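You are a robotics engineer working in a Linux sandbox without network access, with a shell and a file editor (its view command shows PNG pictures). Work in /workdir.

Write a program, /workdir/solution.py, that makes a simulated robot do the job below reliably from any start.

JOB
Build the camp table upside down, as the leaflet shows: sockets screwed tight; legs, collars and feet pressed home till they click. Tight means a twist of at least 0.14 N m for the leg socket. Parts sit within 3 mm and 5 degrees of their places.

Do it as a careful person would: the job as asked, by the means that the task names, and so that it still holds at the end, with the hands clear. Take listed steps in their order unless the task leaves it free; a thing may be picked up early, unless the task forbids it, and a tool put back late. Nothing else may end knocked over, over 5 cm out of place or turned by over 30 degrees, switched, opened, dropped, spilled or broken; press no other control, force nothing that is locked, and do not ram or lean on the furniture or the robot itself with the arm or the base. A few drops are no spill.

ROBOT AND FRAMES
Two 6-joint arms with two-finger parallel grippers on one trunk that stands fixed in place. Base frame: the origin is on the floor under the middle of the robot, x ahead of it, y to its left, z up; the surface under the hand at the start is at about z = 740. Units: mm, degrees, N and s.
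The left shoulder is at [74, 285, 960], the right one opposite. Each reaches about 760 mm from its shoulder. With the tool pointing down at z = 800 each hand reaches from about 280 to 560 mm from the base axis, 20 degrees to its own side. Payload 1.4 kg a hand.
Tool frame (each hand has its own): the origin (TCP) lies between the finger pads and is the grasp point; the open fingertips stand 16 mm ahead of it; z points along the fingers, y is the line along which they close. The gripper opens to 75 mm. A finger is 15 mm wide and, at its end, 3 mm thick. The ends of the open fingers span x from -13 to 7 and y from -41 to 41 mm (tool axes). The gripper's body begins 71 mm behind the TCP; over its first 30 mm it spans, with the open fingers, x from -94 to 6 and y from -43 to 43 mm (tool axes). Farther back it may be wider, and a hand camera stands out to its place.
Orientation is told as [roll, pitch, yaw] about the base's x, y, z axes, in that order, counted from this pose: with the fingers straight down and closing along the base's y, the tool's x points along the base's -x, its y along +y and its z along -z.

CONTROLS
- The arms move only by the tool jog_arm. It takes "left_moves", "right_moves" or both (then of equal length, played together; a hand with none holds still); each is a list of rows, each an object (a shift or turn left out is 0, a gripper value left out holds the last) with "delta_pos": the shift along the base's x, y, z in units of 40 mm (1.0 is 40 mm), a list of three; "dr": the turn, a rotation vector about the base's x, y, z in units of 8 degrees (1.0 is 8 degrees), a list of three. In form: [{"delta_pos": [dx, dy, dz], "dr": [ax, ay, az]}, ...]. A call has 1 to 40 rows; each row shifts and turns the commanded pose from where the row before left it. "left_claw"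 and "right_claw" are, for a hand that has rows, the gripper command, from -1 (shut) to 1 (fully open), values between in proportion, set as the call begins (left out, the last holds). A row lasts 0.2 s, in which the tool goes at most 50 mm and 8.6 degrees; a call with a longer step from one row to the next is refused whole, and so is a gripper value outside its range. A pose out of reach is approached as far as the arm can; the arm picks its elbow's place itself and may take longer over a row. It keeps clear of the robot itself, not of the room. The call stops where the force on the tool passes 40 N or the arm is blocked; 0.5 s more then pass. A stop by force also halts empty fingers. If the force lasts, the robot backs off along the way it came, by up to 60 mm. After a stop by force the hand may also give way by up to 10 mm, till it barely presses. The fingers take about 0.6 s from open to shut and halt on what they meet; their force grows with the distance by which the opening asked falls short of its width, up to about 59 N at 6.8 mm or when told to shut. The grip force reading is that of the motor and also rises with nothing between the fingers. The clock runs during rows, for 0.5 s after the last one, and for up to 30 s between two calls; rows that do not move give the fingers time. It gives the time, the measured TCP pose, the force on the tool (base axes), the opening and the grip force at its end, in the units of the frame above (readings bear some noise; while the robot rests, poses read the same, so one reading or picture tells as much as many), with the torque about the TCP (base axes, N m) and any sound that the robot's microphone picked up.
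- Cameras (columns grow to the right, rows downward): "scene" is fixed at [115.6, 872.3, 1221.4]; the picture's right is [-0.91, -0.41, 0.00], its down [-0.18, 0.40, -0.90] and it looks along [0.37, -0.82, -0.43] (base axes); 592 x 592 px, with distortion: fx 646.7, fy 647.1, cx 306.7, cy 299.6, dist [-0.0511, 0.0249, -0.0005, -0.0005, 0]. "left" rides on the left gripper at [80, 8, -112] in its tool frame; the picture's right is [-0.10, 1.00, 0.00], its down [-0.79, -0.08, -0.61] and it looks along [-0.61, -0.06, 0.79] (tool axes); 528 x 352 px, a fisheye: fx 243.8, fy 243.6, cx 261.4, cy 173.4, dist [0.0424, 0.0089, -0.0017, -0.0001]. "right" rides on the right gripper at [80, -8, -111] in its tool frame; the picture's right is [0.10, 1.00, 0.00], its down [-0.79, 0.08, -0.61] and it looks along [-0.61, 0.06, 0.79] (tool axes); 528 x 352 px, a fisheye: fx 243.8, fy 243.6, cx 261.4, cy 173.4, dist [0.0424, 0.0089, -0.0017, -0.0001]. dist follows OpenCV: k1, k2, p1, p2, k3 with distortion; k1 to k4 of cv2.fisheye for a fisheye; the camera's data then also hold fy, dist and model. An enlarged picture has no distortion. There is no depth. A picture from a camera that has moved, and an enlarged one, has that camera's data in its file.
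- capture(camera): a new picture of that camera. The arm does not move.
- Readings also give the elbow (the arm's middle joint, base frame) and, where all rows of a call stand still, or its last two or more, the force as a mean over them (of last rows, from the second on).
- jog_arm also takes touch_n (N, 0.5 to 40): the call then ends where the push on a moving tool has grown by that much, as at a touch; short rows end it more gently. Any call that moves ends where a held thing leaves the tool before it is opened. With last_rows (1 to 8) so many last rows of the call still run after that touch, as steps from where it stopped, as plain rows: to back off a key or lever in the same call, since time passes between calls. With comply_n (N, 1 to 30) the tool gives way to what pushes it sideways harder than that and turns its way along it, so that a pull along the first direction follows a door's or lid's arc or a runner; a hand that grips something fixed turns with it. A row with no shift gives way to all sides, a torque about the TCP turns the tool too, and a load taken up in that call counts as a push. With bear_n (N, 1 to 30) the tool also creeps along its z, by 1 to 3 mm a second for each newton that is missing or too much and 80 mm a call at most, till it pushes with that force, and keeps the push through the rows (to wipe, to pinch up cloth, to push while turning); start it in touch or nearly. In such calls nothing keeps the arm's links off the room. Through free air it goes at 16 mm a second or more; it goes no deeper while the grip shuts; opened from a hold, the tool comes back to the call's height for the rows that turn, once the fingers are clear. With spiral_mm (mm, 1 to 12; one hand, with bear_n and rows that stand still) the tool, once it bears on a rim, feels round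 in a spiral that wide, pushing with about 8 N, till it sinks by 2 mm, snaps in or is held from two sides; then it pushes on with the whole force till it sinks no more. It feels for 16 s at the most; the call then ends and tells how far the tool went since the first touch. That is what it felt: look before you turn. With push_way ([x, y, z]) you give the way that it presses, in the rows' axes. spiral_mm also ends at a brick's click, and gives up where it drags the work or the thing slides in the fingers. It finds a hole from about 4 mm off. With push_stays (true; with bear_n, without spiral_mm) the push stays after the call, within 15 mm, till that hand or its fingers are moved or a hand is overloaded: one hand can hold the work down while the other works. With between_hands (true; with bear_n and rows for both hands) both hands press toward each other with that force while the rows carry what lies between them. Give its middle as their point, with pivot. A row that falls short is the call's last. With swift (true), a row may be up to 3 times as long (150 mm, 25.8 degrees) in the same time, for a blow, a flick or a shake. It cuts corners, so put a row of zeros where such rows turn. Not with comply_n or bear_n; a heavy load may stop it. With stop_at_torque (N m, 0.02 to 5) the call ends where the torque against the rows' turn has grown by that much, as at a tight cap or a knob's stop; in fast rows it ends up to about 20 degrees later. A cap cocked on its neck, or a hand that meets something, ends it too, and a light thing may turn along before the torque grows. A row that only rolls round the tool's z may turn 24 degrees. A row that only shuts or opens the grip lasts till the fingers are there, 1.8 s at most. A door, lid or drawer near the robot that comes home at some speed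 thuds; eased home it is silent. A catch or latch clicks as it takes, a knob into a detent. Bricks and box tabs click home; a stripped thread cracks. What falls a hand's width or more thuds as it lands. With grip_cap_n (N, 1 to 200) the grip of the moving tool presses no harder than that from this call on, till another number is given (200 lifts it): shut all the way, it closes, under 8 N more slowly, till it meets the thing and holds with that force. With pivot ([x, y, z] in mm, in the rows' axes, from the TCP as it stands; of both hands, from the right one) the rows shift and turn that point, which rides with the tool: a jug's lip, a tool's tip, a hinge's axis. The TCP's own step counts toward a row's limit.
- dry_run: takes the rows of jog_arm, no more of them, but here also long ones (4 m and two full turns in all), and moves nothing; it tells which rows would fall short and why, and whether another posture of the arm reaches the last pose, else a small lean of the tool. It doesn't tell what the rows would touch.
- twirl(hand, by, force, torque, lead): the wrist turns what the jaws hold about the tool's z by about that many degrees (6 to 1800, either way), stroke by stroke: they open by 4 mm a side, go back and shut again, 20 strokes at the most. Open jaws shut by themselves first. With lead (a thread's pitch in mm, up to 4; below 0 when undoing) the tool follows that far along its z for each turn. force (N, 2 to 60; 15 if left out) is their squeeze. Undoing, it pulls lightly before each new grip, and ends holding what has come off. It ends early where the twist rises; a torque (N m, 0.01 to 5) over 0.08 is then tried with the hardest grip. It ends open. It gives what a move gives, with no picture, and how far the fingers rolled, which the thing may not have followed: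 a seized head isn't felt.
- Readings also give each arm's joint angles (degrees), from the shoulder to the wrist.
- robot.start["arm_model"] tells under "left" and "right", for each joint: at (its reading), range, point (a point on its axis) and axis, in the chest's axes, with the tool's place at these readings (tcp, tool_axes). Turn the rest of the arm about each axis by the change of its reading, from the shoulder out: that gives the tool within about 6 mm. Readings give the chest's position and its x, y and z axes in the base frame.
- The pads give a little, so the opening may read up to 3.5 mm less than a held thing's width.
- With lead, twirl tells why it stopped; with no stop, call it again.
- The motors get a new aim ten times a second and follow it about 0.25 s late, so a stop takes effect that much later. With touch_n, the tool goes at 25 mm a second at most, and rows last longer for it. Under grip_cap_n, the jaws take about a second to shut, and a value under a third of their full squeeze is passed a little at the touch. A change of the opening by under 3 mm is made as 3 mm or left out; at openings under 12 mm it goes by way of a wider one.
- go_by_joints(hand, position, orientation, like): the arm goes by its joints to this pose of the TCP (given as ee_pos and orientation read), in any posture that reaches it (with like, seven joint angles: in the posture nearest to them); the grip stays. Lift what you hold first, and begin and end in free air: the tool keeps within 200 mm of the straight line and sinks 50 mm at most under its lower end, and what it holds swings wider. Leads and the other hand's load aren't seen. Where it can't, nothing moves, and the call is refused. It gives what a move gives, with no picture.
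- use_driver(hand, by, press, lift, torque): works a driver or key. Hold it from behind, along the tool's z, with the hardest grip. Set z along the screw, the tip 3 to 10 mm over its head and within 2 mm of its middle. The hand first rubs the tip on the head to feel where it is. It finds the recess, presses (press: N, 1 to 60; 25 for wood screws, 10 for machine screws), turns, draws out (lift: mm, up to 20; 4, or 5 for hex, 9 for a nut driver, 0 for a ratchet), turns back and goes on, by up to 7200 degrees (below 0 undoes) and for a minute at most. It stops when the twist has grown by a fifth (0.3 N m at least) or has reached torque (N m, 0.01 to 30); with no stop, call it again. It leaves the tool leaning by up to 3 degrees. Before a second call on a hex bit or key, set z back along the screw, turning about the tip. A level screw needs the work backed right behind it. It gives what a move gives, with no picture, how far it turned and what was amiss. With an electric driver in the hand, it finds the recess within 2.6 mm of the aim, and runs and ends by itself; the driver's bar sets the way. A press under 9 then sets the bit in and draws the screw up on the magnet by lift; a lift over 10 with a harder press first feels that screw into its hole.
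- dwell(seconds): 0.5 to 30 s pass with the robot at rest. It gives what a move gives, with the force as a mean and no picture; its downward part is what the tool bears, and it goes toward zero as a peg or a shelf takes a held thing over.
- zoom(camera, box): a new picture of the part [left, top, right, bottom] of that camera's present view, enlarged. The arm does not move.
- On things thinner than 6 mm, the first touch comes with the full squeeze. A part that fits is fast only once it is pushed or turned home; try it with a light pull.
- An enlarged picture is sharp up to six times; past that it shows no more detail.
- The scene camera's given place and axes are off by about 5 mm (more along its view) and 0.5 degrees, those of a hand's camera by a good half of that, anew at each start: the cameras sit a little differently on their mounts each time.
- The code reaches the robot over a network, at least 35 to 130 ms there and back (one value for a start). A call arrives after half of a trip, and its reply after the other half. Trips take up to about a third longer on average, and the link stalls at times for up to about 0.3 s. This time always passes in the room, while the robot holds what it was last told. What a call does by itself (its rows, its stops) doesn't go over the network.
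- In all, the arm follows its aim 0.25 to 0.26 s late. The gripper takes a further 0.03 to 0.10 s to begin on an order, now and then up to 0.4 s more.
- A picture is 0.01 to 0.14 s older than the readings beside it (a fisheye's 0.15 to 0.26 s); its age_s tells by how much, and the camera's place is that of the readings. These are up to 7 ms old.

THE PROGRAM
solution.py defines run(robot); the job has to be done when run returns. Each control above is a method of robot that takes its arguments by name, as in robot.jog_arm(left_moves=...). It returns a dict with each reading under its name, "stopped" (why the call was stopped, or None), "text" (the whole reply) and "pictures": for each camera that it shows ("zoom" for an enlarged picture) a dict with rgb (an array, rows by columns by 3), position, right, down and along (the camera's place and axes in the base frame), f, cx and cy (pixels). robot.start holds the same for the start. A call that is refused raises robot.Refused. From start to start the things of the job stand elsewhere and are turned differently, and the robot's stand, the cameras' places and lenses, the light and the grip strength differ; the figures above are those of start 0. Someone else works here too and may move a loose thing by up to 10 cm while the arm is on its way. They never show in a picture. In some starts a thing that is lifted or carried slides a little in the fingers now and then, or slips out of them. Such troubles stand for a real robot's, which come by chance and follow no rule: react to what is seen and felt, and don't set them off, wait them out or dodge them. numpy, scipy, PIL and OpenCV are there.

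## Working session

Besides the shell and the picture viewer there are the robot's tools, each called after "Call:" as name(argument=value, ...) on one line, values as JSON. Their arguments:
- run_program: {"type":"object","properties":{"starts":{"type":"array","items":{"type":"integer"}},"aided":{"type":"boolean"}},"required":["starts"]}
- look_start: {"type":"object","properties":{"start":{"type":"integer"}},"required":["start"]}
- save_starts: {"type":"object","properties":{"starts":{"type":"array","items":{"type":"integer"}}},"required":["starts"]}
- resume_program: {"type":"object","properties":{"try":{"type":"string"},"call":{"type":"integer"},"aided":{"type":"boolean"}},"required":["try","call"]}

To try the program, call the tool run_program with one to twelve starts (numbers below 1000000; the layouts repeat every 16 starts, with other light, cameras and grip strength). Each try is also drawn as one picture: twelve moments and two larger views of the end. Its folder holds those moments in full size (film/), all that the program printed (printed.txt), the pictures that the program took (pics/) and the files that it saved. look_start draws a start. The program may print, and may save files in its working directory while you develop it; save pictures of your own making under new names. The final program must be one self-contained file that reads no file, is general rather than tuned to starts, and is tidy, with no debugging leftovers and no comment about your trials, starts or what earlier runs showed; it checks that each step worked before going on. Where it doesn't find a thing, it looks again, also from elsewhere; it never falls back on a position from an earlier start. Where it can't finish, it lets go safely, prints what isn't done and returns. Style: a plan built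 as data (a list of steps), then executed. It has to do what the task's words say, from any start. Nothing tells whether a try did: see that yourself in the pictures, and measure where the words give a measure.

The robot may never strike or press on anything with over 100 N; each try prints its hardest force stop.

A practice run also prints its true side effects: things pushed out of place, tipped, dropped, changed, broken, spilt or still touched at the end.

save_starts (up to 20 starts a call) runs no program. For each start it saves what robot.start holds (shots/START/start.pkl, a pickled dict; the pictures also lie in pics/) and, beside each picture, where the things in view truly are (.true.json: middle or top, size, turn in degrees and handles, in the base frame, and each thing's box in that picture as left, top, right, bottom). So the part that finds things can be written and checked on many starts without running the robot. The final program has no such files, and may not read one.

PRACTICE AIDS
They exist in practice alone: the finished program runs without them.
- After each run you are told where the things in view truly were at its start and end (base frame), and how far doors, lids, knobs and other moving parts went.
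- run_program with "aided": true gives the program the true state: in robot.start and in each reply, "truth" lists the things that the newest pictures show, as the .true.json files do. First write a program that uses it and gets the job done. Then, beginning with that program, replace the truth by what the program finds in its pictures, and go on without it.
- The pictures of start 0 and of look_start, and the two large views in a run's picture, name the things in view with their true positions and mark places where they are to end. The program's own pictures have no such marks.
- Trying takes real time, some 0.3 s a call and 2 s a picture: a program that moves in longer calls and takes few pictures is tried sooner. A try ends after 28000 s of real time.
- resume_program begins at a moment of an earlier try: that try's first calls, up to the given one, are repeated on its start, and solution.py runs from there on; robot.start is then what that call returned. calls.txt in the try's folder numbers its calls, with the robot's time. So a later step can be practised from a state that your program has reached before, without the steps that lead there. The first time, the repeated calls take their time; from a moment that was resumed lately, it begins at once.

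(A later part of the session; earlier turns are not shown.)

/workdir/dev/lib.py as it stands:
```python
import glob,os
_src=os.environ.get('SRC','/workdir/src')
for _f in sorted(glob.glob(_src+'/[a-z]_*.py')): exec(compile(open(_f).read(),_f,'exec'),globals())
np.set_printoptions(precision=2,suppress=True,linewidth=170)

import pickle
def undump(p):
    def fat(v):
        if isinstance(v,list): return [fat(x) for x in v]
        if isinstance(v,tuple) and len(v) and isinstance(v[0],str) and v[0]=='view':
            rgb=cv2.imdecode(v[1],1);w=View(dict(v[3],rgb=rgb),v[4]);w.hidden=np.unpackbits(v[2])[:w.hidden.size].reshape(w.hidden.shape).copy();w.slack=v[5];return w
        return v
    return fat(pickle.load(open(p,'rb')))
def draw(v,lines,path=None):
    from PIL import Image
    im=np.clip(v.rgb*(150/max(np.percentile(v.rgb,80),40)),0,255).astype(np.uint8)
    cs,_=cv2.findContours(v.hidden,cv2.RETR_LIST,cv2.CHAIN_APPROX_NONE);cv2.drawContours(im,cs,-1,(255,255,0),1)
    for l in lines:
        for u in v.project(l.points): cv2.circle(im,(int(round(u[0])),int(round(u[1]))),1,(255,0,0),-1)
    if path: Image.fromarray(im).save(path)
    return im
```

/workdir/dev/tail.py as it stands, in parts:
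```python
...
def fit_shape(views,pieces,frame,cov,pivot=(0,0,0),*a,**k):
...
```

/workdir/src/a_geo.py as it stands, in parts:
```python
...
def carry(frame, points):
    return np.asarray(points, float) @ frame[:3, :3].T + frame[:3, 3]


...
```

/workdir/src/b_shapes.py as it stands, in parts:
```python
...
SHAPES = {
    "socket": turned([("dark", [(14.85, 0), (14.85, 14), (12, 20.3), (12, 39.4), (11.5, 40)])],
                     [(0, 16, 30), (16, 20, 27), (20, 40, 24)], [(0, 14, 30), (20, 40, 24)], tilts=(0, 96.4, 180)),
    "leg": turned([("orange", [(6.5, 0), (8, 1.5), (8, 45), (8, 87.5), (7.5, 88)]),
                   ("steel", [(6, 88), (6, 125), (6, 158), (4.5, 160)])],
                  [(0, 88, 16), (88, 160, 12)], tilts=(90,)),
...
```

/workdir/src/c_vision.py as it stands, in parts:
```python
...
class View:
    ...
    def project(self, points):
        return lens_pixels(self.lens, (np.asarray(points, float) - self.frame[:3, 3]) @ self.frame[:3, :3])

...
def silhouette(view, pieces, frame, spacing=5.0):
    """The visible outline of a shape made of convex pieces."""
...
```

```bash
cd /workdir; W=150 dev/o 022_start7 0 999 all | grep -v -e '\. grip' -e ' settle' -e '\. slide' -e pinch| sed -e 's/tool.top moved//' -e 's/ board .*//' | awk '/obs r True|obs l True/{sub(/\[[^]]*\] top/,"top")}1' | cut -c1-130 | awk 'NR<60 || !/\. screw/' | head -150
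```

```text
[0 0] build [Step(kind='socket', slot=1, action='screw') Step(kind='socket', slot=3, action='screw')]
[0 0] CHECKPOINT cp00 pics 0 cpu 1
[0 0] perform Step(kind='socket', slot=1, action='screw')
[0 0] survey [socket]
[0 0] screw Step(kind='socket', slot=1, action='screw')
[0 0] deliver Step(kind='socket', slot=1, action='screw')
[0 0] pick <socket
[5 105] obs l True  top [ -1. 538. -60.6]
[5 105] relocate left <socket
[6 105] fit socket [ 340.5 -129.5 760. ] tilt 0.5 q0.98 n134 moved [-0.2 0.4 0.7 -0.8 1.6 1.8]
[16 115] insert left <socket left None> Step(kind='socket', slot=1, action='screw') S[625.4 68.4 755.2]t0
[16 115] hover left <socket left None> S[625.4 68.4 755.2]t0 top
[18 119] obs l True  top [ -1.1 538.5 -61.6]
[18 119] measure_hold left <socket left None>
[19 119] fit socket [618. 71.6 820.5] tilt 0.8 q0.97 n75 moved [0.4 0.9 0. 0. 0.1 1.3]
[19 119] = [ 85.1 130.5 6. ]
[26 125] gauge left <socket left None> Step(kind='socket', slot=1, action='screw')
[29 130] obs r True  top [ -1.1 538.5 -61.6]
[30 130] fit stud [627.9 68. 767.5] tilt 0.0 q0.96 n27 moved [ 0. -0. -0. 1.9 1.3 1.9]
[30 130] fit stud [625.4 67.2 763.8] tilt 0.0 q0.63 n38 moved [-0. -0. -0. -0.7 0.4 -1.7]
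[30 130] fit socket [624.8 66.4 777.7] tilt 1.2 q0.92 n146 moved [-1.1 -0.2 0.2 -2.6 -1. -1. ]
[30 130] sd [ 6.4 5.2 14.5 2.1 2.1 2.2] eyes [-130. 59. 66.] [-140. -263. 152.]
[37 136] seek [622.2 70.1 802.5]
[38 137] . seek [621.8 68.4 802.1] lag [ 0. 0.3 0. 0.3 1.6 -2. ] F [-4.6 2.7 1.8] Mz -0.04 w 22.8
[39 138] . seek [621.5 71.1 800.4] lag [ 0.1 0.5 0.3 -0.7 1. -3. ] F [-6.2 2.3 0.3] Mz 0.02 w 22.8
[40 139] . seek [621.2 71.6 798.1] lag [ 0.4 0.9 0.3 -2.2 1.3 -3.4] F [ 0.8 -0.5 -0.3] Mz 0.0 w 22.8
[40 139] = True
[40 139] lower [622.2 70.1 791.5] 4.50
[41 140] . lower [621.6 69.3 795.9] lag [ 0.4 0.1 -0.3 0.6 0.8 -3.7] F [ 4.2 -1.1 1.4] Mz -0.03 w 22.8
[41 140] = 4.40
[42 141] . ease [621.2 68.8 795.4] lag [0. 0. 0.1 0.4 0.5 0.5] F [ 0.4 -0.5 1.1] Mz 0.01 w 22.8
[42 141] release left <socket left 1> [626. 66.7 757.5] top
[50 154] obs r True  top [ -1.3 536.8 -60.9]
[51 154] obs l True  top [ -1.4 536.9 -62.5]
[60 170] . screw [625.6 75.1 796.4] lag [-0.4 0. -0.5 -2.7 -3. -1. ] F [ 2.9 -0.4 0.8] Mz 0.07 w 23.3
[62 178] . screw [619.3 63.7 796.1] lag [ 0.5 -0.5 -0.1 -0.2 -2. -0.7] F [ 5.6 -4.5 -0.6] Mz 0.02 w 44.4
[63 178] obs r True  top [ -1.2 537. -60.6]
[69 190] . screw [624.9 75.9 794.5] lag [-0.8 -0.3 -0.6 -2.4 -1.7 0.5] F [ 3.5 -1.4 0.2] Mz 0.04 w 24.0
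[71 198] . screw [616. 66.3 789.8] lag [-0.5 -1.5 -0.3 2.9 -2.4 4.7] F [-1.1 0.4 0.4] Mz -0.05 w 43.9
[72 198] obs r True  top [ -1.2 537. -59.7]
[77 210] . screw [625.7 75.7 796.6] lag [-0.6 0.5 -0.4 -3.5 -0.5 -1.8] F [ 5.9 -0.9 0.8] Mz 0.08 w 23.1
[79 218] . screw [614.6 67. 785.8] lag [-0.5 -2.1 -0. 4.3 -2.1 8.3] F [-0.8 0.4 0.2] Mz -0.05 w 44.0
[80 218] obs r True  top [ -1. 537.2 -58.4]
[89 233] . screw [624.6 77. 796.6] lag [-0.1 0.3 -0.1 -2.7 -0.2 -2.2] F [ 2.2 -0.4 -0.1] Mz 0.02 w 23.6
[91 241] . screw [618. 67. 795.6] lag [ 0.3 -0.7 0.2 0.4 -0.5 -1.3] F [ 1.6 -0.7 0.6] Mz 0.01 w 43.5
[92 241] obs r True  top [ -0.7 536.7 -57.3]
[95 252] . screw [624. 78.5 795.4] lag [-0.3 -0.4 -0.1 -3. -0.1 -1.6] F [ 4. -0.1 0.6] Mz 0.06 w 23.5
[97 260] . screw [619.3 68. 796.1] lag [ 0.3 -0.1 0.1 -2.2 0. -2. ] F [ 5.5 -3.8 -0.8] Mz -0.03 w 44.4
[98 260] obs r True  top [ -0.5 536.7 -56.1]
[105 274] . screw [622.9 80. 792.6] lag [-0.6 0.3 -0.2 -2.6 -0.1 1.2] F [ 1.9 -0.2 0.9] Mz 0.03 w 23.6
[107 282] . screw [617.7 69.6 792.6] lag [ 0.5 -0.6 -0.1 -1. -0.2 1. ] F [ 0.1 -0.2 -0.4] Mz -0.03 w 43.5
[108 282] obs r True  top [ -0.2 536.3 -55.1]
[117 297] . screw [620.8 81.9 793.6] lag [-0.7 0.8 -0.1 -1.5 -0.6 -0. ] F [0.7 0.3 0.7] Mz 0.06 w 23.5
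[119 305] . screw [615.5 70.4 795.3] lag [ 0.3 -0.5 0.2 0. 0.5 -2. ] F [-5.9 4.7 1.1] Mz -0.01 w 44.4
[120 305] obs r True  top [ 0.1 535.8 -54.1]
[124 312] . screw [614.5 75.3 795.3] lag [0. 0. 0. 0. 0. 0.] F [ 0.4 -0.1 -0.1] Mz 0.0 w 23.1 stopped in row 5 (left hand): the he
[127 323] . screw [613.8 73.2 791.9] lag [ 0.3 -0.7 0. 0.7 -0.8 1.1] F [ 5.4 -2.8 -1.2] Mz 0.0 w 44.0
[128 323] obs r True  top [ 0.4 535.3 -52.9]
[135 336] . screw [619.7 83.3 794. ] lag [-0.3 0.5 -0.1 -2.9 1.2 -1.1] F [-3.1 0.5 0. ] Mz 0.06 w 23.6
[138 344] obs r True  top [ 0.7 534.8 -51.9]
[146 364] obs r True  top [ 1.1 534.1 -50.8]
[154 384] obs r True  top [ 1.3 533.9 -50.1]
[166 407] obs r True  top [ 1.5 533.5 -49.5]
[172 412] obs r True  top [ 1.9 532.8 -48.5]
[174 414] obs r True  top [ 1.9 532.7 -48.5]
[176 415] obs r True  top [ 2. 532.5 -48.4]
[178 416] obs r True  top [ 2. 532.5 -48.5]
[180 417] obs r True  top [ 2.1 532.4 -48.5]
[182 419] obs r True  top [ 2.1 532.5 -48.5]
[184 420] obs r True  top [ 2.2 532. -48.3]
[186 421] obs r True  top [ 2.3 531.8 -48.3]
[188 422] obs r True  top [ 2.3 531.8 -48.3]
[190 424] obs r True  top [ 2.4 531.5 -48.2]
[198 446] obs r True  top [ 2.6 531.4 -46.9]
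[208 454] obs r True  top [ 2.8 531.2 -46.2]
[210 455] obs r True  top [ 2.9 530.8 -46. ]
[212 456] obs r True  top [ 2.9 530.8 -46.1]
[214 457] obs r True  top [ 2.9 530.7 -45.9]
[216 458] obs r True  top [ 1.2 526.6 -42.9]
[218 462] CHECKPOINT cp01 pics 37 cpu 18
[218 462] perform Step(kind='socket', slot=3, action='screw')
[218 462] survey [socket]
[218 462] screw Step(kind='socket', slot=3, action='screw')
[218 462] deliver Step(kind='socket', slot=3, action='screw')
[218 462] pick <socket
[222 472] obs r True  top [ 1.1 526.1 -45.1]
[222 472] relocate right <socket
[223 472] fit socket [ 461.6 -340.3 763.7] tilt 97.1 q0.84 n146 moved [ 0.2 0.2 1.5 -0.1 0.2 0.3]
[236 485] set_down right <socket right None> S[ 428.6 -272.5 765.6]t96
[236 485] hover right <socket right None> S[ 428.6 -272.5 765.6]t96 board
[238 488] obs r True  top [ 1.1 526.2 -44.6]
[238 488] measure_hold right <socket right None>
[239 488] fit socket [ 427.2 -279.7 813.4] tilt 95.9 q0.92 n102 moved [-0.1 -0.1 0.2 0.3 -0.2 0.1]
[239 488] = [-103.5 -214.1 16.4]
[246 494] lower [ 428.6 -279.4 775.1] -2.00
[247 495] . lower [ 430.4 -278.9 774.9] lag [ 0. 0.4 -0.2 -1.8 -0.6 -1.9] F [-0.6 -1. 1.3] Mz 0.04 w 28.2
[248 496] . lower [ 430.4 -278.9 774.6] lag [-0.1 0.4 -0.2 -1.8 -0.6 -4.1] F [-1.3 0. 3.7] Mz -0.04 w 28.2
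[249 497] . lower [ 430.6 -278.9 773.9] lag [-0.1 0.5 -0.2 -2. -0.6 -5.9] F [-1.7 -0.6 3.9] Mz 0.04 w 28.2
[250 497] . lower [ 430.6 -279.2 773.6] lag [-0.1 0.5 -0.2 -2. -0.4 -8.2] F [-0.8 0.3 6.4] Mz 0.05 w 28.2
[251 498] . lower [ 430.8 -280.6 773.8] lag [ -0.1 0.5 -0. -2.2 1.1 -10.9] F [-1. -0.3 8.3] Mz -0.03 w 28.2
[251 498] = -1.28
[252 499] . ease [ 431.2 -280.4 776. ] lag [-0.1 -0. -0.1 -0.4 -0.2 -2.2] F [-0.7 0.4 -0.2] Mz -0.02 w 28.2
[252 499] release right <socket right None> [ 428.9 -272.5 765.3] board
[254 502] pick <socket
[257 506] obs r True  top [ 1.1 526.2 -44.4]
[257 506] relocate right <socket
[258 506] fit socket [ 432.6 -292.4 763.4] tilt 96.5 q0.92 n110 moved [0.1 0. 0.4 0.3 0.3 0.2]
[264 512] SETBACK something is in the right hand's way
something is in the right hand's way
[264 512] perform Step(kind='socket', slot=3, action='screw')
[264 512] survey [socket]
[264 512] screw Step(kind='socket', slot=3, action='screw')
[264 512] deliver Step(kind='socket', slot=3, action='screw')
[264 512] pick <socket
[268 516] obs r True  top [ 1.1 526.2 -44.4]
[268 516] relocate right <socket
[269 516] fit socket [ 432.6 -292.5 763.7] tilt 96.6 q0.93 n111 moved [ 0.1 0. -0. 0. 0.6 0.2]
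[280 527] insert right <socket right None> Step(kind='socket', slot=3, action='screw') S[438.7 83.9 754.1]t0
[280 527] hover right <socket right None> S[438.7 83.9 754.1]t0 top
[283 536] obs r True  top [ 1. 526.8 -44.7]
[283 536] measure_hold right <socket right None>
[284 536] fit socket [428.8 78.9 811.1] tilt 1.0 q0.86 n84 moved [-0.3 0. 0. 0.1 0.2 -4.4]
[284 536] = [-85. 129.9 4.7]
[286 538] gauge right <socket right None> Step(kind='socket', slot=3, action='screw')
[289 542] obs l True  top [ 1. 526.1 -43.6]
[290 542] fit stud [439.5 85.2 766.4] tilt 0.0 q0.64 n35 moved [-0. -0. 0. 0.7 0.2 -1.2]
[290 542] fit stud [438.4 86.8 765.4] tilt 0.0 q0.54 n36 moved [ 0. -0. -0. -0.5 1.8 -2.1]
[290 542] fit socket [439.9 84.3 779.2] tilt 0.7 q0.68 n183 moved [-0.6 -0. 0.1 1. -0.6 0.2]
[290 542] sd [ 3.4 3.6 14.7 2.3 2.2 2. ] eyes [-102. -98. 32.] [-215. 221. 150.]
[294 546] seek [431. 79. 810.5]
[295 547] . seek [430.2 80. 810. ] lag [-0. 0.3 -0.2 0.8 -1. -2.1] F [-1.4 -2.5 2. ] Mz 0.01 w 21.8
[296 548] . seek [430.8 77.7 807.9] lag [-0.4 0.6 -0.2 -0.6 -1.2 -3.4] F [0.3 0.3 1.1] Mz -0.04 w 21.8
[297 548] . seek [430.7 77.9 807.7] lag [-1. 1. -0.2 -1.9 -3. -6.7] F [-0.6 -0.6 1. ] Mz -0.01 w 21.8
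[298 549] . seek [431. 77.7 807.6] lag [ -1.5 1.5 -0.2 -3.7 -4.4 -10. ] F [-0.3 0.1 1. ] Mz 0.02 w 21.8
[299 550] . seek [430.3 78.1 807.2] lag [ -2. 1.9 -0.1 -4.7 -6.5 -13. ] F [1.6 0.4 1.9] Mz 0.01 w 21.8
[300 551] . seek [430.1 78.4 807.2] lag [ -1.9 2. -0.3 -3.8 -6.8 -13. ] F [-1.5 -0.8 1.1] Mz 0.01 w 21.8
[301 552] . seek [430.5 78. 807.4] lag [ -1.9 2. -0.2 -5.2 -5.8 -13.2] F [ 0.8 0.6 -0.8] Mz 0.0 w 21.8
[302 552] . seek [431.7 77.1 807.7] lag [ -1.9 2. -0.3 -5.7 -6.4 -13.5] F [-0.3 1.7 0.2] Mz -0.01 w 21.8
[303 553] . seek [431. 78. 804.5] lag [ -1.7 1.7 -0.3 -4.6 -5.3 -10.2] F [0.3 0.1 0.5] Mz 0.0 w 21.8
[303 553] = True
[303 553] lower [431. 79. 798.2] 4.50
[303 553] = 6.26
[304 554] . ease [432.7 78.8 806.6] lag [-0.1 0.5 -0.3 -1.7 -0.7 -2.2] F [ 0.2 -0.1 -1.1] Mz -0.03 w 21.8
[304 554] release right <socket right 3> [438.9 85. 759.6] top
[310 569] obs r True  top [ 0.9 526. -43.4]
[311 569] obs l True  top [ 1. 525.6 -43.3]
[318 593] obs r True  top [ 0.9 525.7 -42.8]
[332 626] obs r True  top [ 0.8 525.7 -42.5]
[341 654] obs r True  top [ 0.7 526.1 -42.4]
[349 681] obs r True  top [ 0.3 526.8 -40.8]
```

```bash
cd /workdir; cat > dev/jog.py <<'EOF'
import sys,numpy as np
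np.set_printoptions(precision=2,suppress=True,linewidth=170)
L=[l.split() for l in open(f'/workdir/runs/{sys.argv[1]}/jog.txt')]
a,b=int(sys.argv[2]),int(sys.argv[3]);prev={}
for l in L:
    v=np.array(l[4:],float);h=l[1]
    if h in prev and a<=int(l[0])<=b: print(l[0],h[0],l[2][:6],l[3],'dc',v[:6]-prev[h][:6],'dq',v[6:]-prev[h][6:],'lag',v[:6]-v[6:])
    prev[h]=v
EOF
python dev/jog.py 022_start7 5 45
```

```text
7 l slide 2 dc [-0.02  3.42 -3.44  0.06  0.93  1.33] dq [ 0.09  3.54 -3.78  0.49  0.85  1.05] lag [-0.51  0.18 -0.16 -0.07 -0.37  0.07]
8 l slide 3 dc [-0.27  4.56 -3.6  -1.7  -1.06 -0.47] dq [-0.56  4.56 -3.52 -1.48 -0.82 -0.06] lag [-0.22  0.18 -0.24 -0.29 -0.61 -0.34]
9 l settle 1 dc [ 0.52 -0.02 -0.1   0.82  0.8  -0.12] dq [ 0.34 -0.18  0.17 -0.08  0.39 -0.29] lag [-0.04  0.34 -0.51  0.61 -0.2  -0.17]
10 l settle 1 dc [-0.32  0.19 -0.26  0.37 -0.64  0.47] dq [-0.36  0.51 -0.67  0.64 -0.68  0.2 ] lag [ 0.    0.02 -0.1   0.34 -0.16  0.1 ]
11 l settle 1 dc [ 0.55 -0.99  0.9  -0.77  1.08 -0.23] dq [ 0.33 -0.23  0.48 -0.12  0.7  -0.13] lag [ 0.22 -0.74  0.32 -0.31  0.22  0.  ]
12 l settle 1 dc [-0.23 -0.1  -0.48 -0.13 -0.64  0.31] dq [-0.03 -0.25  0.01 -0.47 -0.32  0.2 ] lag [ 0.02 -0.59 -0.17  0.03 -0.1   0.11]
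13 l settle 1 dc [-0.03  0.81 -0.16  0.84  0.7  -0.4 ] dq [-0.04  0.14 -0.28  0.64  0.47 -0.43] lag [ 0.03  0.08 -0.05  0.23  0.13  0.14]
14 l settle 1 dc [ 0.25  0.    0.69 -0.83 -0.81  0.63] dq [ 0.15 -0.05  0.38 -0.34 -0.52  0.53] lag [ 0.13  0.13  0.26 -0.26 -0.16  0.24]
15 l grip 3 dc [0. 0. 0. 0. 0. 0.] dq [ 0.04  0.02  0.37 -0.58  0.13  0.03] lag [ 0.09  0.11 -0.11  0.32 -0.29  0.21]
16 l slide 3 dc [ 0.02 -4.72 -1.14  5.02  0.63  0.  ] dq [-0.06 -4.08 -0.97  5.25  0.   -0.12] lag [ 0.17 -0.53 -0.28  0.09  0.34  0.33]
17 l follow 16 dc [-34.93  21.4  -41.29  20.4   -3.58  -4.82] dq [-34.69  20.13 -40.75  20.63  -2.87  -4.71] lag [-0.07  0.74 -0.82 -0.14 -0.37  0.22]
20 l slide 1 dc [ 0.01  0.5   0.8  -2.   -0.56  0.16] dq [ 0.02  0.97 -0.02 -1.43 -0.39  0.18] lag [-0.08  0.27  0.   -0.71 -0.54  0.2 ]
21 l settle 1 dc [-0.02 -1.11  0.78 -0.57  0.6  -0.17] dq [-0.1  -0.36  1.18 -1.03  0.2   0.01] lag [ 0.   -0.48 -0.4  -0.25 -0.14  0.02]
22 l settle 1 dc [ 0.1  -0.08 -0.92  1.   -0.63 -0.18] dq [ 0.07 -0.09 -0.38  0.19 -0.59 -0.09] lag [ 0.03 -0.47 -0.94  0.56 -0.18 -0.07]
23 l settle 1 dc [ 0.03 -0.01 -0.01  0.27  1.    0.35] dq [ 0.03 -0.17 -0.29  0.54  0.84  0.18] lag [ 0.03 -0.31 -0.66  0.29 -0.02  0.1 ]
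24 l settle 1 dc [-0.05  0.8   0.81 -0.79 -0.88 -0.41] dq [-0.01 -0.14  1.13 -0.98 -0.69 -0.25] lag [-0.01  0.63 -0.98  0.48 -0.21 -0.06]
25 l settle 1 dc [ 0.02  0.32 -1.39  1.25  0.84  0.43] dq [ 0.16  0.53 -1.71  1.47  0.67  0.2 ] lag [-0.15  0.42 -0.66  0.26 -0.04  0.17]
26 l settle 1 dc [-0.4  -0.88  1.36 -1.27 -0.87 -0.37] dq [-0.21 -0.2   0.63 -0.72 -0.32  0.  ] lag [-0.34 -0.26  0.07 -0.29 -0.59 -0.2 ]
28 r follow 14 dc [  8.21  45.7  -17.6  -51.28 -18.92  -7.15] dq [  8.17  44.61 -16.61 -51.26 -18.48  -7.2 ] lag [ 0.04  1.09 -0.99 -0.02 -0.44  0.05]
31 l slide 1 dc [ 0.4   2.56 -2.48  1.38  1.11 -0.72] dq [ 0.15  1.92 -2.27  1.31  0.6  -0.64] lag [-0.09  0.38 -0.14 -0.22 -0.08 -0.28]
32 l settle 1 dc [-0.08 -0.15  0.79 -0.97 -0.15 -0.08] dq [-0.16  0.01  0.81 -1.12 -0.32 -0.28] lag [-0.01  0.22 -0.16 -0.07  0.09 -0.08]
33 l settle 1 dc [ 0.22 -0.23 -1.03  1.19  0.43  0.5 ] dq [ 0.15  0.13 -1.14  1.21  0.27  0.36] lag [ 0.06 -0.14 -0.05 -0.09  0.25  0.06]
34 l settle 1 dc [-0.01 -0.48  1.12 -1.07  0.03 -0.45] dq [ 0.02 -0.29  1.32 -1.14  0.2   0.01] lag [ 0.03 -0.33 -0.25 -0.02  0.08 -0.4 ]
35 l settle 1 dc [-0.12  0.79 -1.2   1.11 -0.69 -0.17] dq [-0.16  0.28 -1.08  1.11 -0.38 -0.29] lag [ 0.07  0.18 -0.37 -0.02 -0.23 -0.28]
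36 l settle 1 dc [ 0.24 -0.8   0.87 -1.03  0.74  0.42] dq [ 0.04 -0.28  0.73 -0.97  0.45  0.13] lag [ 0.27 -0.34 -0.23 -0.08  0.06  0.01]
37 l settle 1 dc [ 0.1   0.78 -0.85  0.97 -0.76 -0.01] dq [ 0.23  0.31 -0.73  0.84 -0.52 -0.07] lag [ 0.14  0.13 -0.35  0.05 -0.18  0.07]
38 l seek 1 dc [-0.38  0.31  1.22 -1.75  0.81  0.08] dq [ 0.08 -0.1   1.18 -1.59  0.48  0.16] lag [-0.32  0.54 -0.31 -0.11  0.15 -0.01]
39 l seek 1 dc [-0.17  0.34 -0.88  1.33 -0.67 -0.37] dq [-0.3   0.32 -0.52  0.8  -0.41 -0.35] lag [-0.19  0.56 -0.67  0.42 -0.11 -0.03]
40 l seek 1 dc [ 0.    0.16  0.61  0.23 -0.01  0.02] dq [-0.08  0.09  0.37 -0.44 -0.18  0.02] lag [-0.11  0.63 -0.43  1.09  0.06 -0.03]
41 l lower 1 dc [ 0.44  0.25  0.66 -2.7   0.69  0.36] dq [ 0.23  0.17  0.43 -1.1   0.36  0.69] lag [ 0.1   0.71 -0.2  -0.51  0.39 -0.36]
42 l ease 2 dc [ 0.04 -1.25  0.37  0.06 -0.37  0.44] dq [ 0.05 -0.01  0.14 -0.13 -0.03 -0.04] lag [ 0.09 -0.53  0.03 -0.32  0.05  0.12]
43 l grip 3 dc [0. 0. 0. 0. 0. 0.] dq [-0.03  0.01  0.   -0.01 -0.12 -0.02] lag [ 0.12 -0.54  0.03 -0.31  0.17  0.14]
44 l slide 4 dc [ 0.01 -8.71 10.42 -1.74  0.21  0.02] dq [ 0.07 -8.48  9.91 -1.54  0.28 -0.02] lag [ 0.06 -0.77  0.54 -0.51  0.1   0.18]
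45 l grip 3 dc [0. 0. 0. 0. 0. 0.] dq [-0.06 -0.4   0.63 -0.43  0.05 -0.05] lag [ 0.12 -0.37 -0.09 -0.08  0.05  0.23]
```

```bash
cd /workdir; W=150 dev/o 022_start7 349 999 all | grep -e 'obs r' -e SETB -e 'pinch.*200' -e stopped | sed -e 's/tool.top moved//' -e 's/ board .*//' | awk '{sub(/\[[^]]*\] top/,"top")}1' | cut -c1-70 | paste - - ; python dev/jog.py 022_start7 259 264;  W=150 dev/o 022_start7 259 264 all; ls runs/022_start7/dump | tr '\n' ' '
```

```text
[349 681] obs r True  top [ 0.3 526.8 -40.8]	[360 711] obs r True  top [ 0.3 526.7 -40.5]
[368 738] obs r True  top [ 0.4 526.4 -40.2]	[376 766] obs r True  top [ 0.3 526.7 -40. ]
[376 766] pinch left [441.1 89.6 795.3] 24 200	[386 774] obs r True  top [ 0.2 526.9 -40.2]
[388 775] obs r True  top [ 0.3 526.5 -40.1]	[390 777] obs r True  top [ 0.3 526.4 -40. ]
[392 778] obs r True  top [ 0.3 526.4 -40. ]	[394 779] obs r True  top [ 0.3 526.4 -40. ]
[396 780] obs r True  top [ 0.5 526. -39.8]	[398 782] obs r True  top [ 0.5 526. -39.8]
[400 783] obs r True  top [ 0.5 525.9 -39.9]	[402 784] obs r True  top [ 0.5 525.8 -39.9]
[404 785] obs r True  top [ 0.5 525.7 -39.9]	[410 800] . screw [448.3 80.8 796.2] lag [0. 0. 0. 0. 0. 0.] F [-3.4 2
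[414 815] obs r True  top [ 0.5 519.2 -32.6]	[414 815] pinch left [433.1 96.7 795.3] 24 200
[419 819] obs r True  top [ 0.5 519.6 -32.8]	[421 820] obs r True  top [ 0.4 519.6 -32.6]
[423 822] obs r True  top [ 0.3 519.8 -32.5]	[425 823] obs r True  top [ 0.1 519.9 -32.2]
[427 824] obs r True  top [ -0.2 519.7 -31.8]	[429 825] obs r True  top [ -2.1 515.4 -33.4]
259 r slide 2 dc [ 1.5   1.47 -0.74 -1.93 -0.72  1.71] dq [ 1.27  1.27  0.06 -2.36 -0.85  1.62] lag [ 0.    1.53 -1.82  0.69 -0.52  0.08]
260 r slide 3 dc [ 1.71  1.65  2.42 -4.33 -0.3   1.76] dq [ 1.41  1.09  1.64 -3.98 -0.33  1.76] lag [ 0.3   2.09 -1.04  0.34 -0.49  0.08]
261 r settle 1 dc [ 0.31  0.61  0.26 -0.36  0.31  0.02] dq [ 0.07  0.36 -0.52  0.41 -0.02 -0.24] lag [ 0.54  2.34 -0.26 -0.43 -0.16  0.34]
262 r settle 1 dc [ 0.26  0.26  0.76 -0.78  0.3   0.28] dq [-0.01 -0.08  0.44 -0.57 -0.09  0.11] lag [ 0.81  2.68  0.06 -0.64  0.23  0.51]
263 r settle 1 dc [ 0.26  0.35  0.32 -0.22  0.14  0.15] dq [ 0.16 -0.13  0.33 -0.53 -0.01  0.22] lag [ 0.91  3.16  0.05 -0.33  0.38  0.44]
264 r settle 2 dc [-1.1  -1.95 -1.74  1.86 -0.73 -0.76] dq [-0.14 -0.3  -0.11  0.85 -0.06 -0.34] lag [-0.05  1.51 -1.58  0.68 -0.29  0.02]
[261 510] . settle [ 435.5 -311.1 773.9] lag [ 0. 0.4 0.1 -2.8 2.7 -4.1] F [-1. -2.6 7.7] Mz -0.29 w 38.1
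[262 511] . settle [ 435.1 -310.8 773. ] lag [ 0. 0.6 0.2 -2.4 2.4 -3.2] F [-3.1 -2.3 10.5] Mz -0.43 w 38.1
[263 512] . settle [ 435.3 -309.8 772.4] lag [ 0.1 0.7 0.2 -2.6 1.3 -2.7] F [-3.3 -1.3 9. ] Mz -0.23 w 38.2
[264 512] SETBACK something is in the right hand's way
something is in the right hand's way
[264 512] perform Step(kind='socket', slot=3, action='screw')
[264 512] survey [socket]
[264 512] screw Step(kind='socket', slot=3, action='screw')
[264 512] deliver Step(kind='socket', slot=3, action='screw')
[264 512] pick <socket board None> M(right ga60+ w24 [-8.2 0. 39.1] S[438.7 83.9 754.1]t0)
0006_1_refine_socket.pkl 0019_2_measure_hold_socket.pkl 0030_3_anchored_stud.pkl 0030_4_anchored_stud.pkl 0030_5_gauge_socket.pkl 0223_6_refine_socket.pkl 0239_7_measure_hold_socket.pkl 0258_8_refine_socket.pkl 0269_9_refine_socket.pkl 0284_10_measure_hold_socket.pkl 0290_11_anchored_stud.pkl 0290_12_anchored_stud.pkl 0290_13_gauge_socket.pkl 
```

```bash
cd /workdir; cat > dev/t11.py <<'EOF'
from lib import *
import glob
ims=[]
for p in sorted(glob.glob('/workdir/runs/022_start7/dump/*anchored*')):
    views,kind,frame,cov,pivot=undump(p);v=views[0];P=SHAPES[kind].pieces
    for r in (1,2,3):
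        f=fit_shape(views,P,frame,cov,pivot,r);print(p[-24:],r,f.frame[:3,3]-frame[:3,3],round(f.quality,2),len(f.matched))
    c=v.project(carry(frame,[0,0,6])).astype(int)
    row=[cv2.resize(draw(v,[silhouette(v,P,F)])[max(0,c[1]-60):c[1]+60,c[0]-60:c[0]+60],(360,360),interpolation=cv2.INTER_CUBIC) for F in (frame,f.frame)]
    ims.append(np.vstack(row))
cv2.imwrite('/tmp/t.png',np.hstack(ims)[...,::-1])
EOF
cd dev; python t11.py
```

```text
0030_3_anchored_stud.pkl 1 [1.77 1.32 2.23] 0.64 35
0030_3_anchored_stud.pkl 2 [1.88 1.33 1.95] 1.0 26
0030_3_anchored_stud.pkl 3 [1.88 1.32 1.93] 0.96 27
0030_4_anchored_stud.pkl 1 [-0.6   0.49 -1.65] 0.67 37
0030_4_anchored_stud.pkl 2 [-0.64  0.48 -1.72] 0.59 39
0030_4_anchored_stud.pkl 3 [-0.66  0.44 -1.71] 0.63 38
290_11_anchored_stud.pkl 1 [ 0.74  0.21 -1.16] 0.6 35
290_11_anchored_stud.pkl 2 [ 0.88  0.35 -1.25] 0.64 35
290_11_anchored_stud.pkl 3 [ 0.66  0.22 -1.18] 0.64 35
290_12_anchored_stud.pkl 1 [-0.53  1.83 -2.08] 0.66 32
290_12_anchored_stud.pkl 2 [-0.39  1.71 -1.93] 0.56 36
290_12_anchored_stud.pkl 3 [-0.45  1.79 -2.12] 0.54 36
```

View /tmp/t.png

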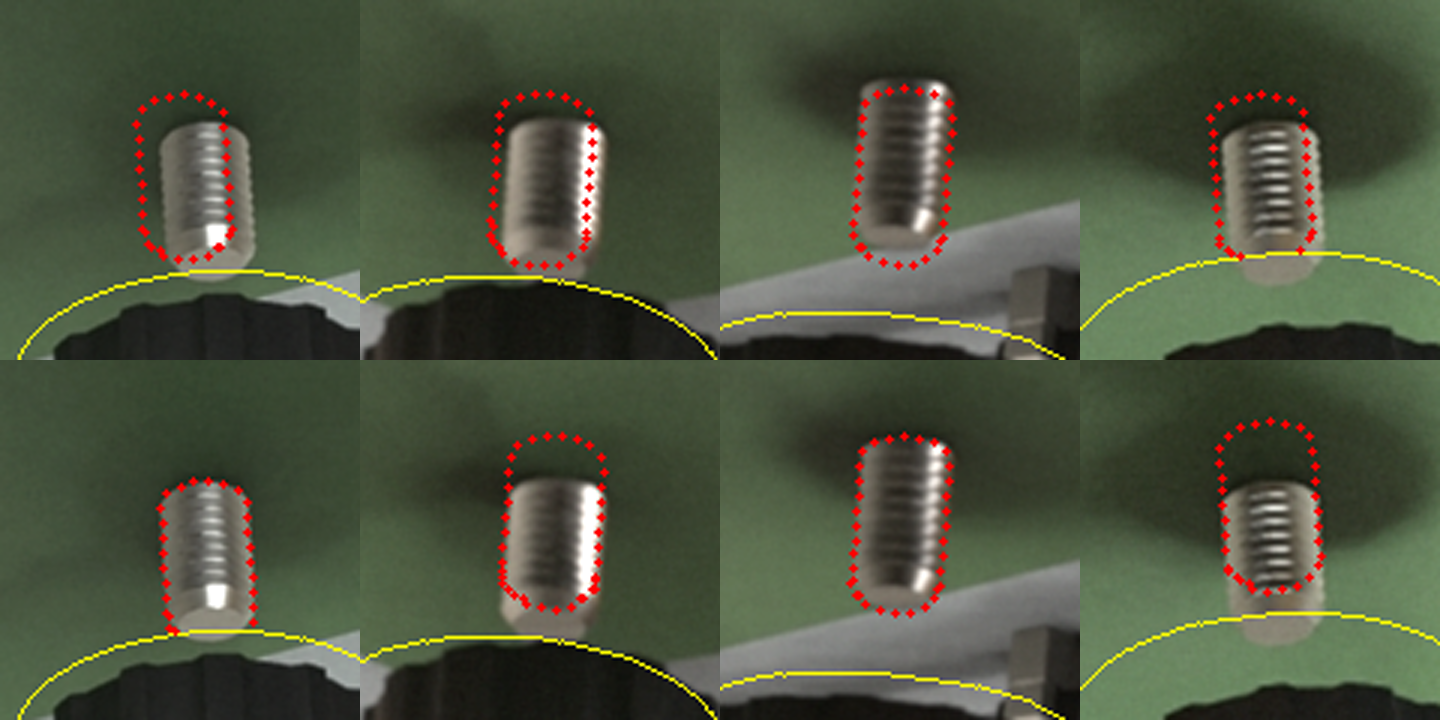

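```bash
cd /workdir; python -c "
import json,glob
seen={}
for p in glob.glob('shots/*/pics/*.true.json'):
    for t in json.load(open(p))['things']: seen.setdefault(t['name'],t)
for t in seen.values(): print(t)
"; grep -n "TOP_THICK" src/*.py | cut -c1-150; cat dev/t10.py | head -40
```

```text
{'name': 'long brace', 'centre': [485.0, 385.0, 763.0], 'size': [284.0, 24.0, 10.0], 'yaw': 0.0, 'tilt': 0, 'foot_top_z': [758.0, 768.0], 'box': [128, 445, 302, 530]}
{'name': 'short brace', 'centre': [485.0, 269.0, 763.0], 'size': [194.0, 24.0, 10.0], 'yaw': 0.0, 'tilt': 0, 'foot_top_z': [758.0, 768.0], 'box': [195, 399, 307, 452]}
{'name': 'leg socket', 'centre': [351.0, -336.0, 765.0], 'size': [30.0, 30.0, 40.0], 'yaw': -103.0, 'tilt': 96, 'foot_top_z': [748.0, 782.0]}
{'name': 'table leg', 'centre': [600.0, -212.0, 831.0], 'size': [16.0, 16.0, 160.0], 'yaw': -90.0, 'tilt': 0, 'foot_top_z': [751.0, 911.0], 'box': [306, 180, 314, 239]}
{'name': 'lock collar', 'centre': [440.0, -212.0, 757.0], 'size': [22.0, 22.0, 12.0], 'yaw': -90.0, 'tilt': 0, 'foot_top_z': [751.0, 763.0], 'box': [374, 257, 384, 267]}
{'name': 'rubber foot', 'centre': [515.0, -212.0, 762.0], 'size': [23.0, 23.0, 23.0], 'yaw': -90.0, 'tilt': 0, 'foot_top_z': [751.0, 774.0], 'box': [341, 244, 352, 258]}
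src/b_shapes.py:7:TOP_HALF, TOP_THICK = np.array([115.0, 160.0]), 5.0
src/b_shapes.py:126:    height = TOP_THICK + SEATS[kind][0]
src/d_belief.py:119:                     straight_edges(view, new_top, rim_runs(TOP_HALF, 14, TOP_THICK, "green", eye), 5)]
src/d_belief.py:147:    ground = np.stack(np.broadcast_arrays(xs[:, None], ys[None], height + TOP_THICK), -1)
src/f_world.py:109:        self.parts += [Part("stud", "top", shift(*corner, TOP_THICK), slot) for slot, corner in enumerate(CORNERS)]
src/f_world.py:129:        return board[2, 3] + np.where(on_top, TOP_THICK, np.where(on_board, 0, -BOARD_THICK))
src/f_world.py:164:                      (board, (*-BOARD_HALF, -20), (*BOARD_HALF, 0)), (top, (*-TOP_HALF, -9), (*TOP_HALF, TOP_THICK))]
src/f_world.py:167:        cylinders += [(*carry(top, [(x, -100, TOP_THICK), (x, 100, TOP_THICK)]), 3.5) for x in (-43, 43)]
from lib import *
r=np.load('/workdir/runs/019_start7/hyst.npy');c,q,jr,p,o=r[:,:6],r[:,6:12],r[:,12:18],r[:,18:21],r[:,21:]
print((q-jr).mean(0),(q-jr).std(0));F=forward('left',jr);print('pos',(F[:,:3,3]-p).mean(0),(F[:,:3,3]-p).std(0))
print(np.c_[jr,o,p][-8:])
W=np.full((600,1200,3),255,np.uint8)
for j in range(6):
    s=(130 if j<3 else 60);o=np.array([200+400*(j%3),150+300*(j//3)]);P=(np.c_[c[:,j]-c[-1,j],-(jr[:,j]-jr[:,j].mean())]*s+o).astype(np.int32)
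    cv2.line(W,tuple(o-[140,-140]),tuple(o+[140,-140]),(200,200,200));cv2.polylines(W,[P],False,(0,0,255));[cv2.circle(W,tuple(p),2,(0,0,255),-1) for p in P]
cv2.imwrite('/workdir/pics/t.png',W)
C=forward('left',c);e=p-C[:,:3,3];T=C[0]
out=unit((T[:3,3]-MOUNT['left'])*[1,1,0]);A=np.c_[out,np.cross(UP,out),UP]
print(np.round((e@A).T[:,8:48],1));print(np.diff(e@A,axis=0)[:58].std(0)/2**.5)
```

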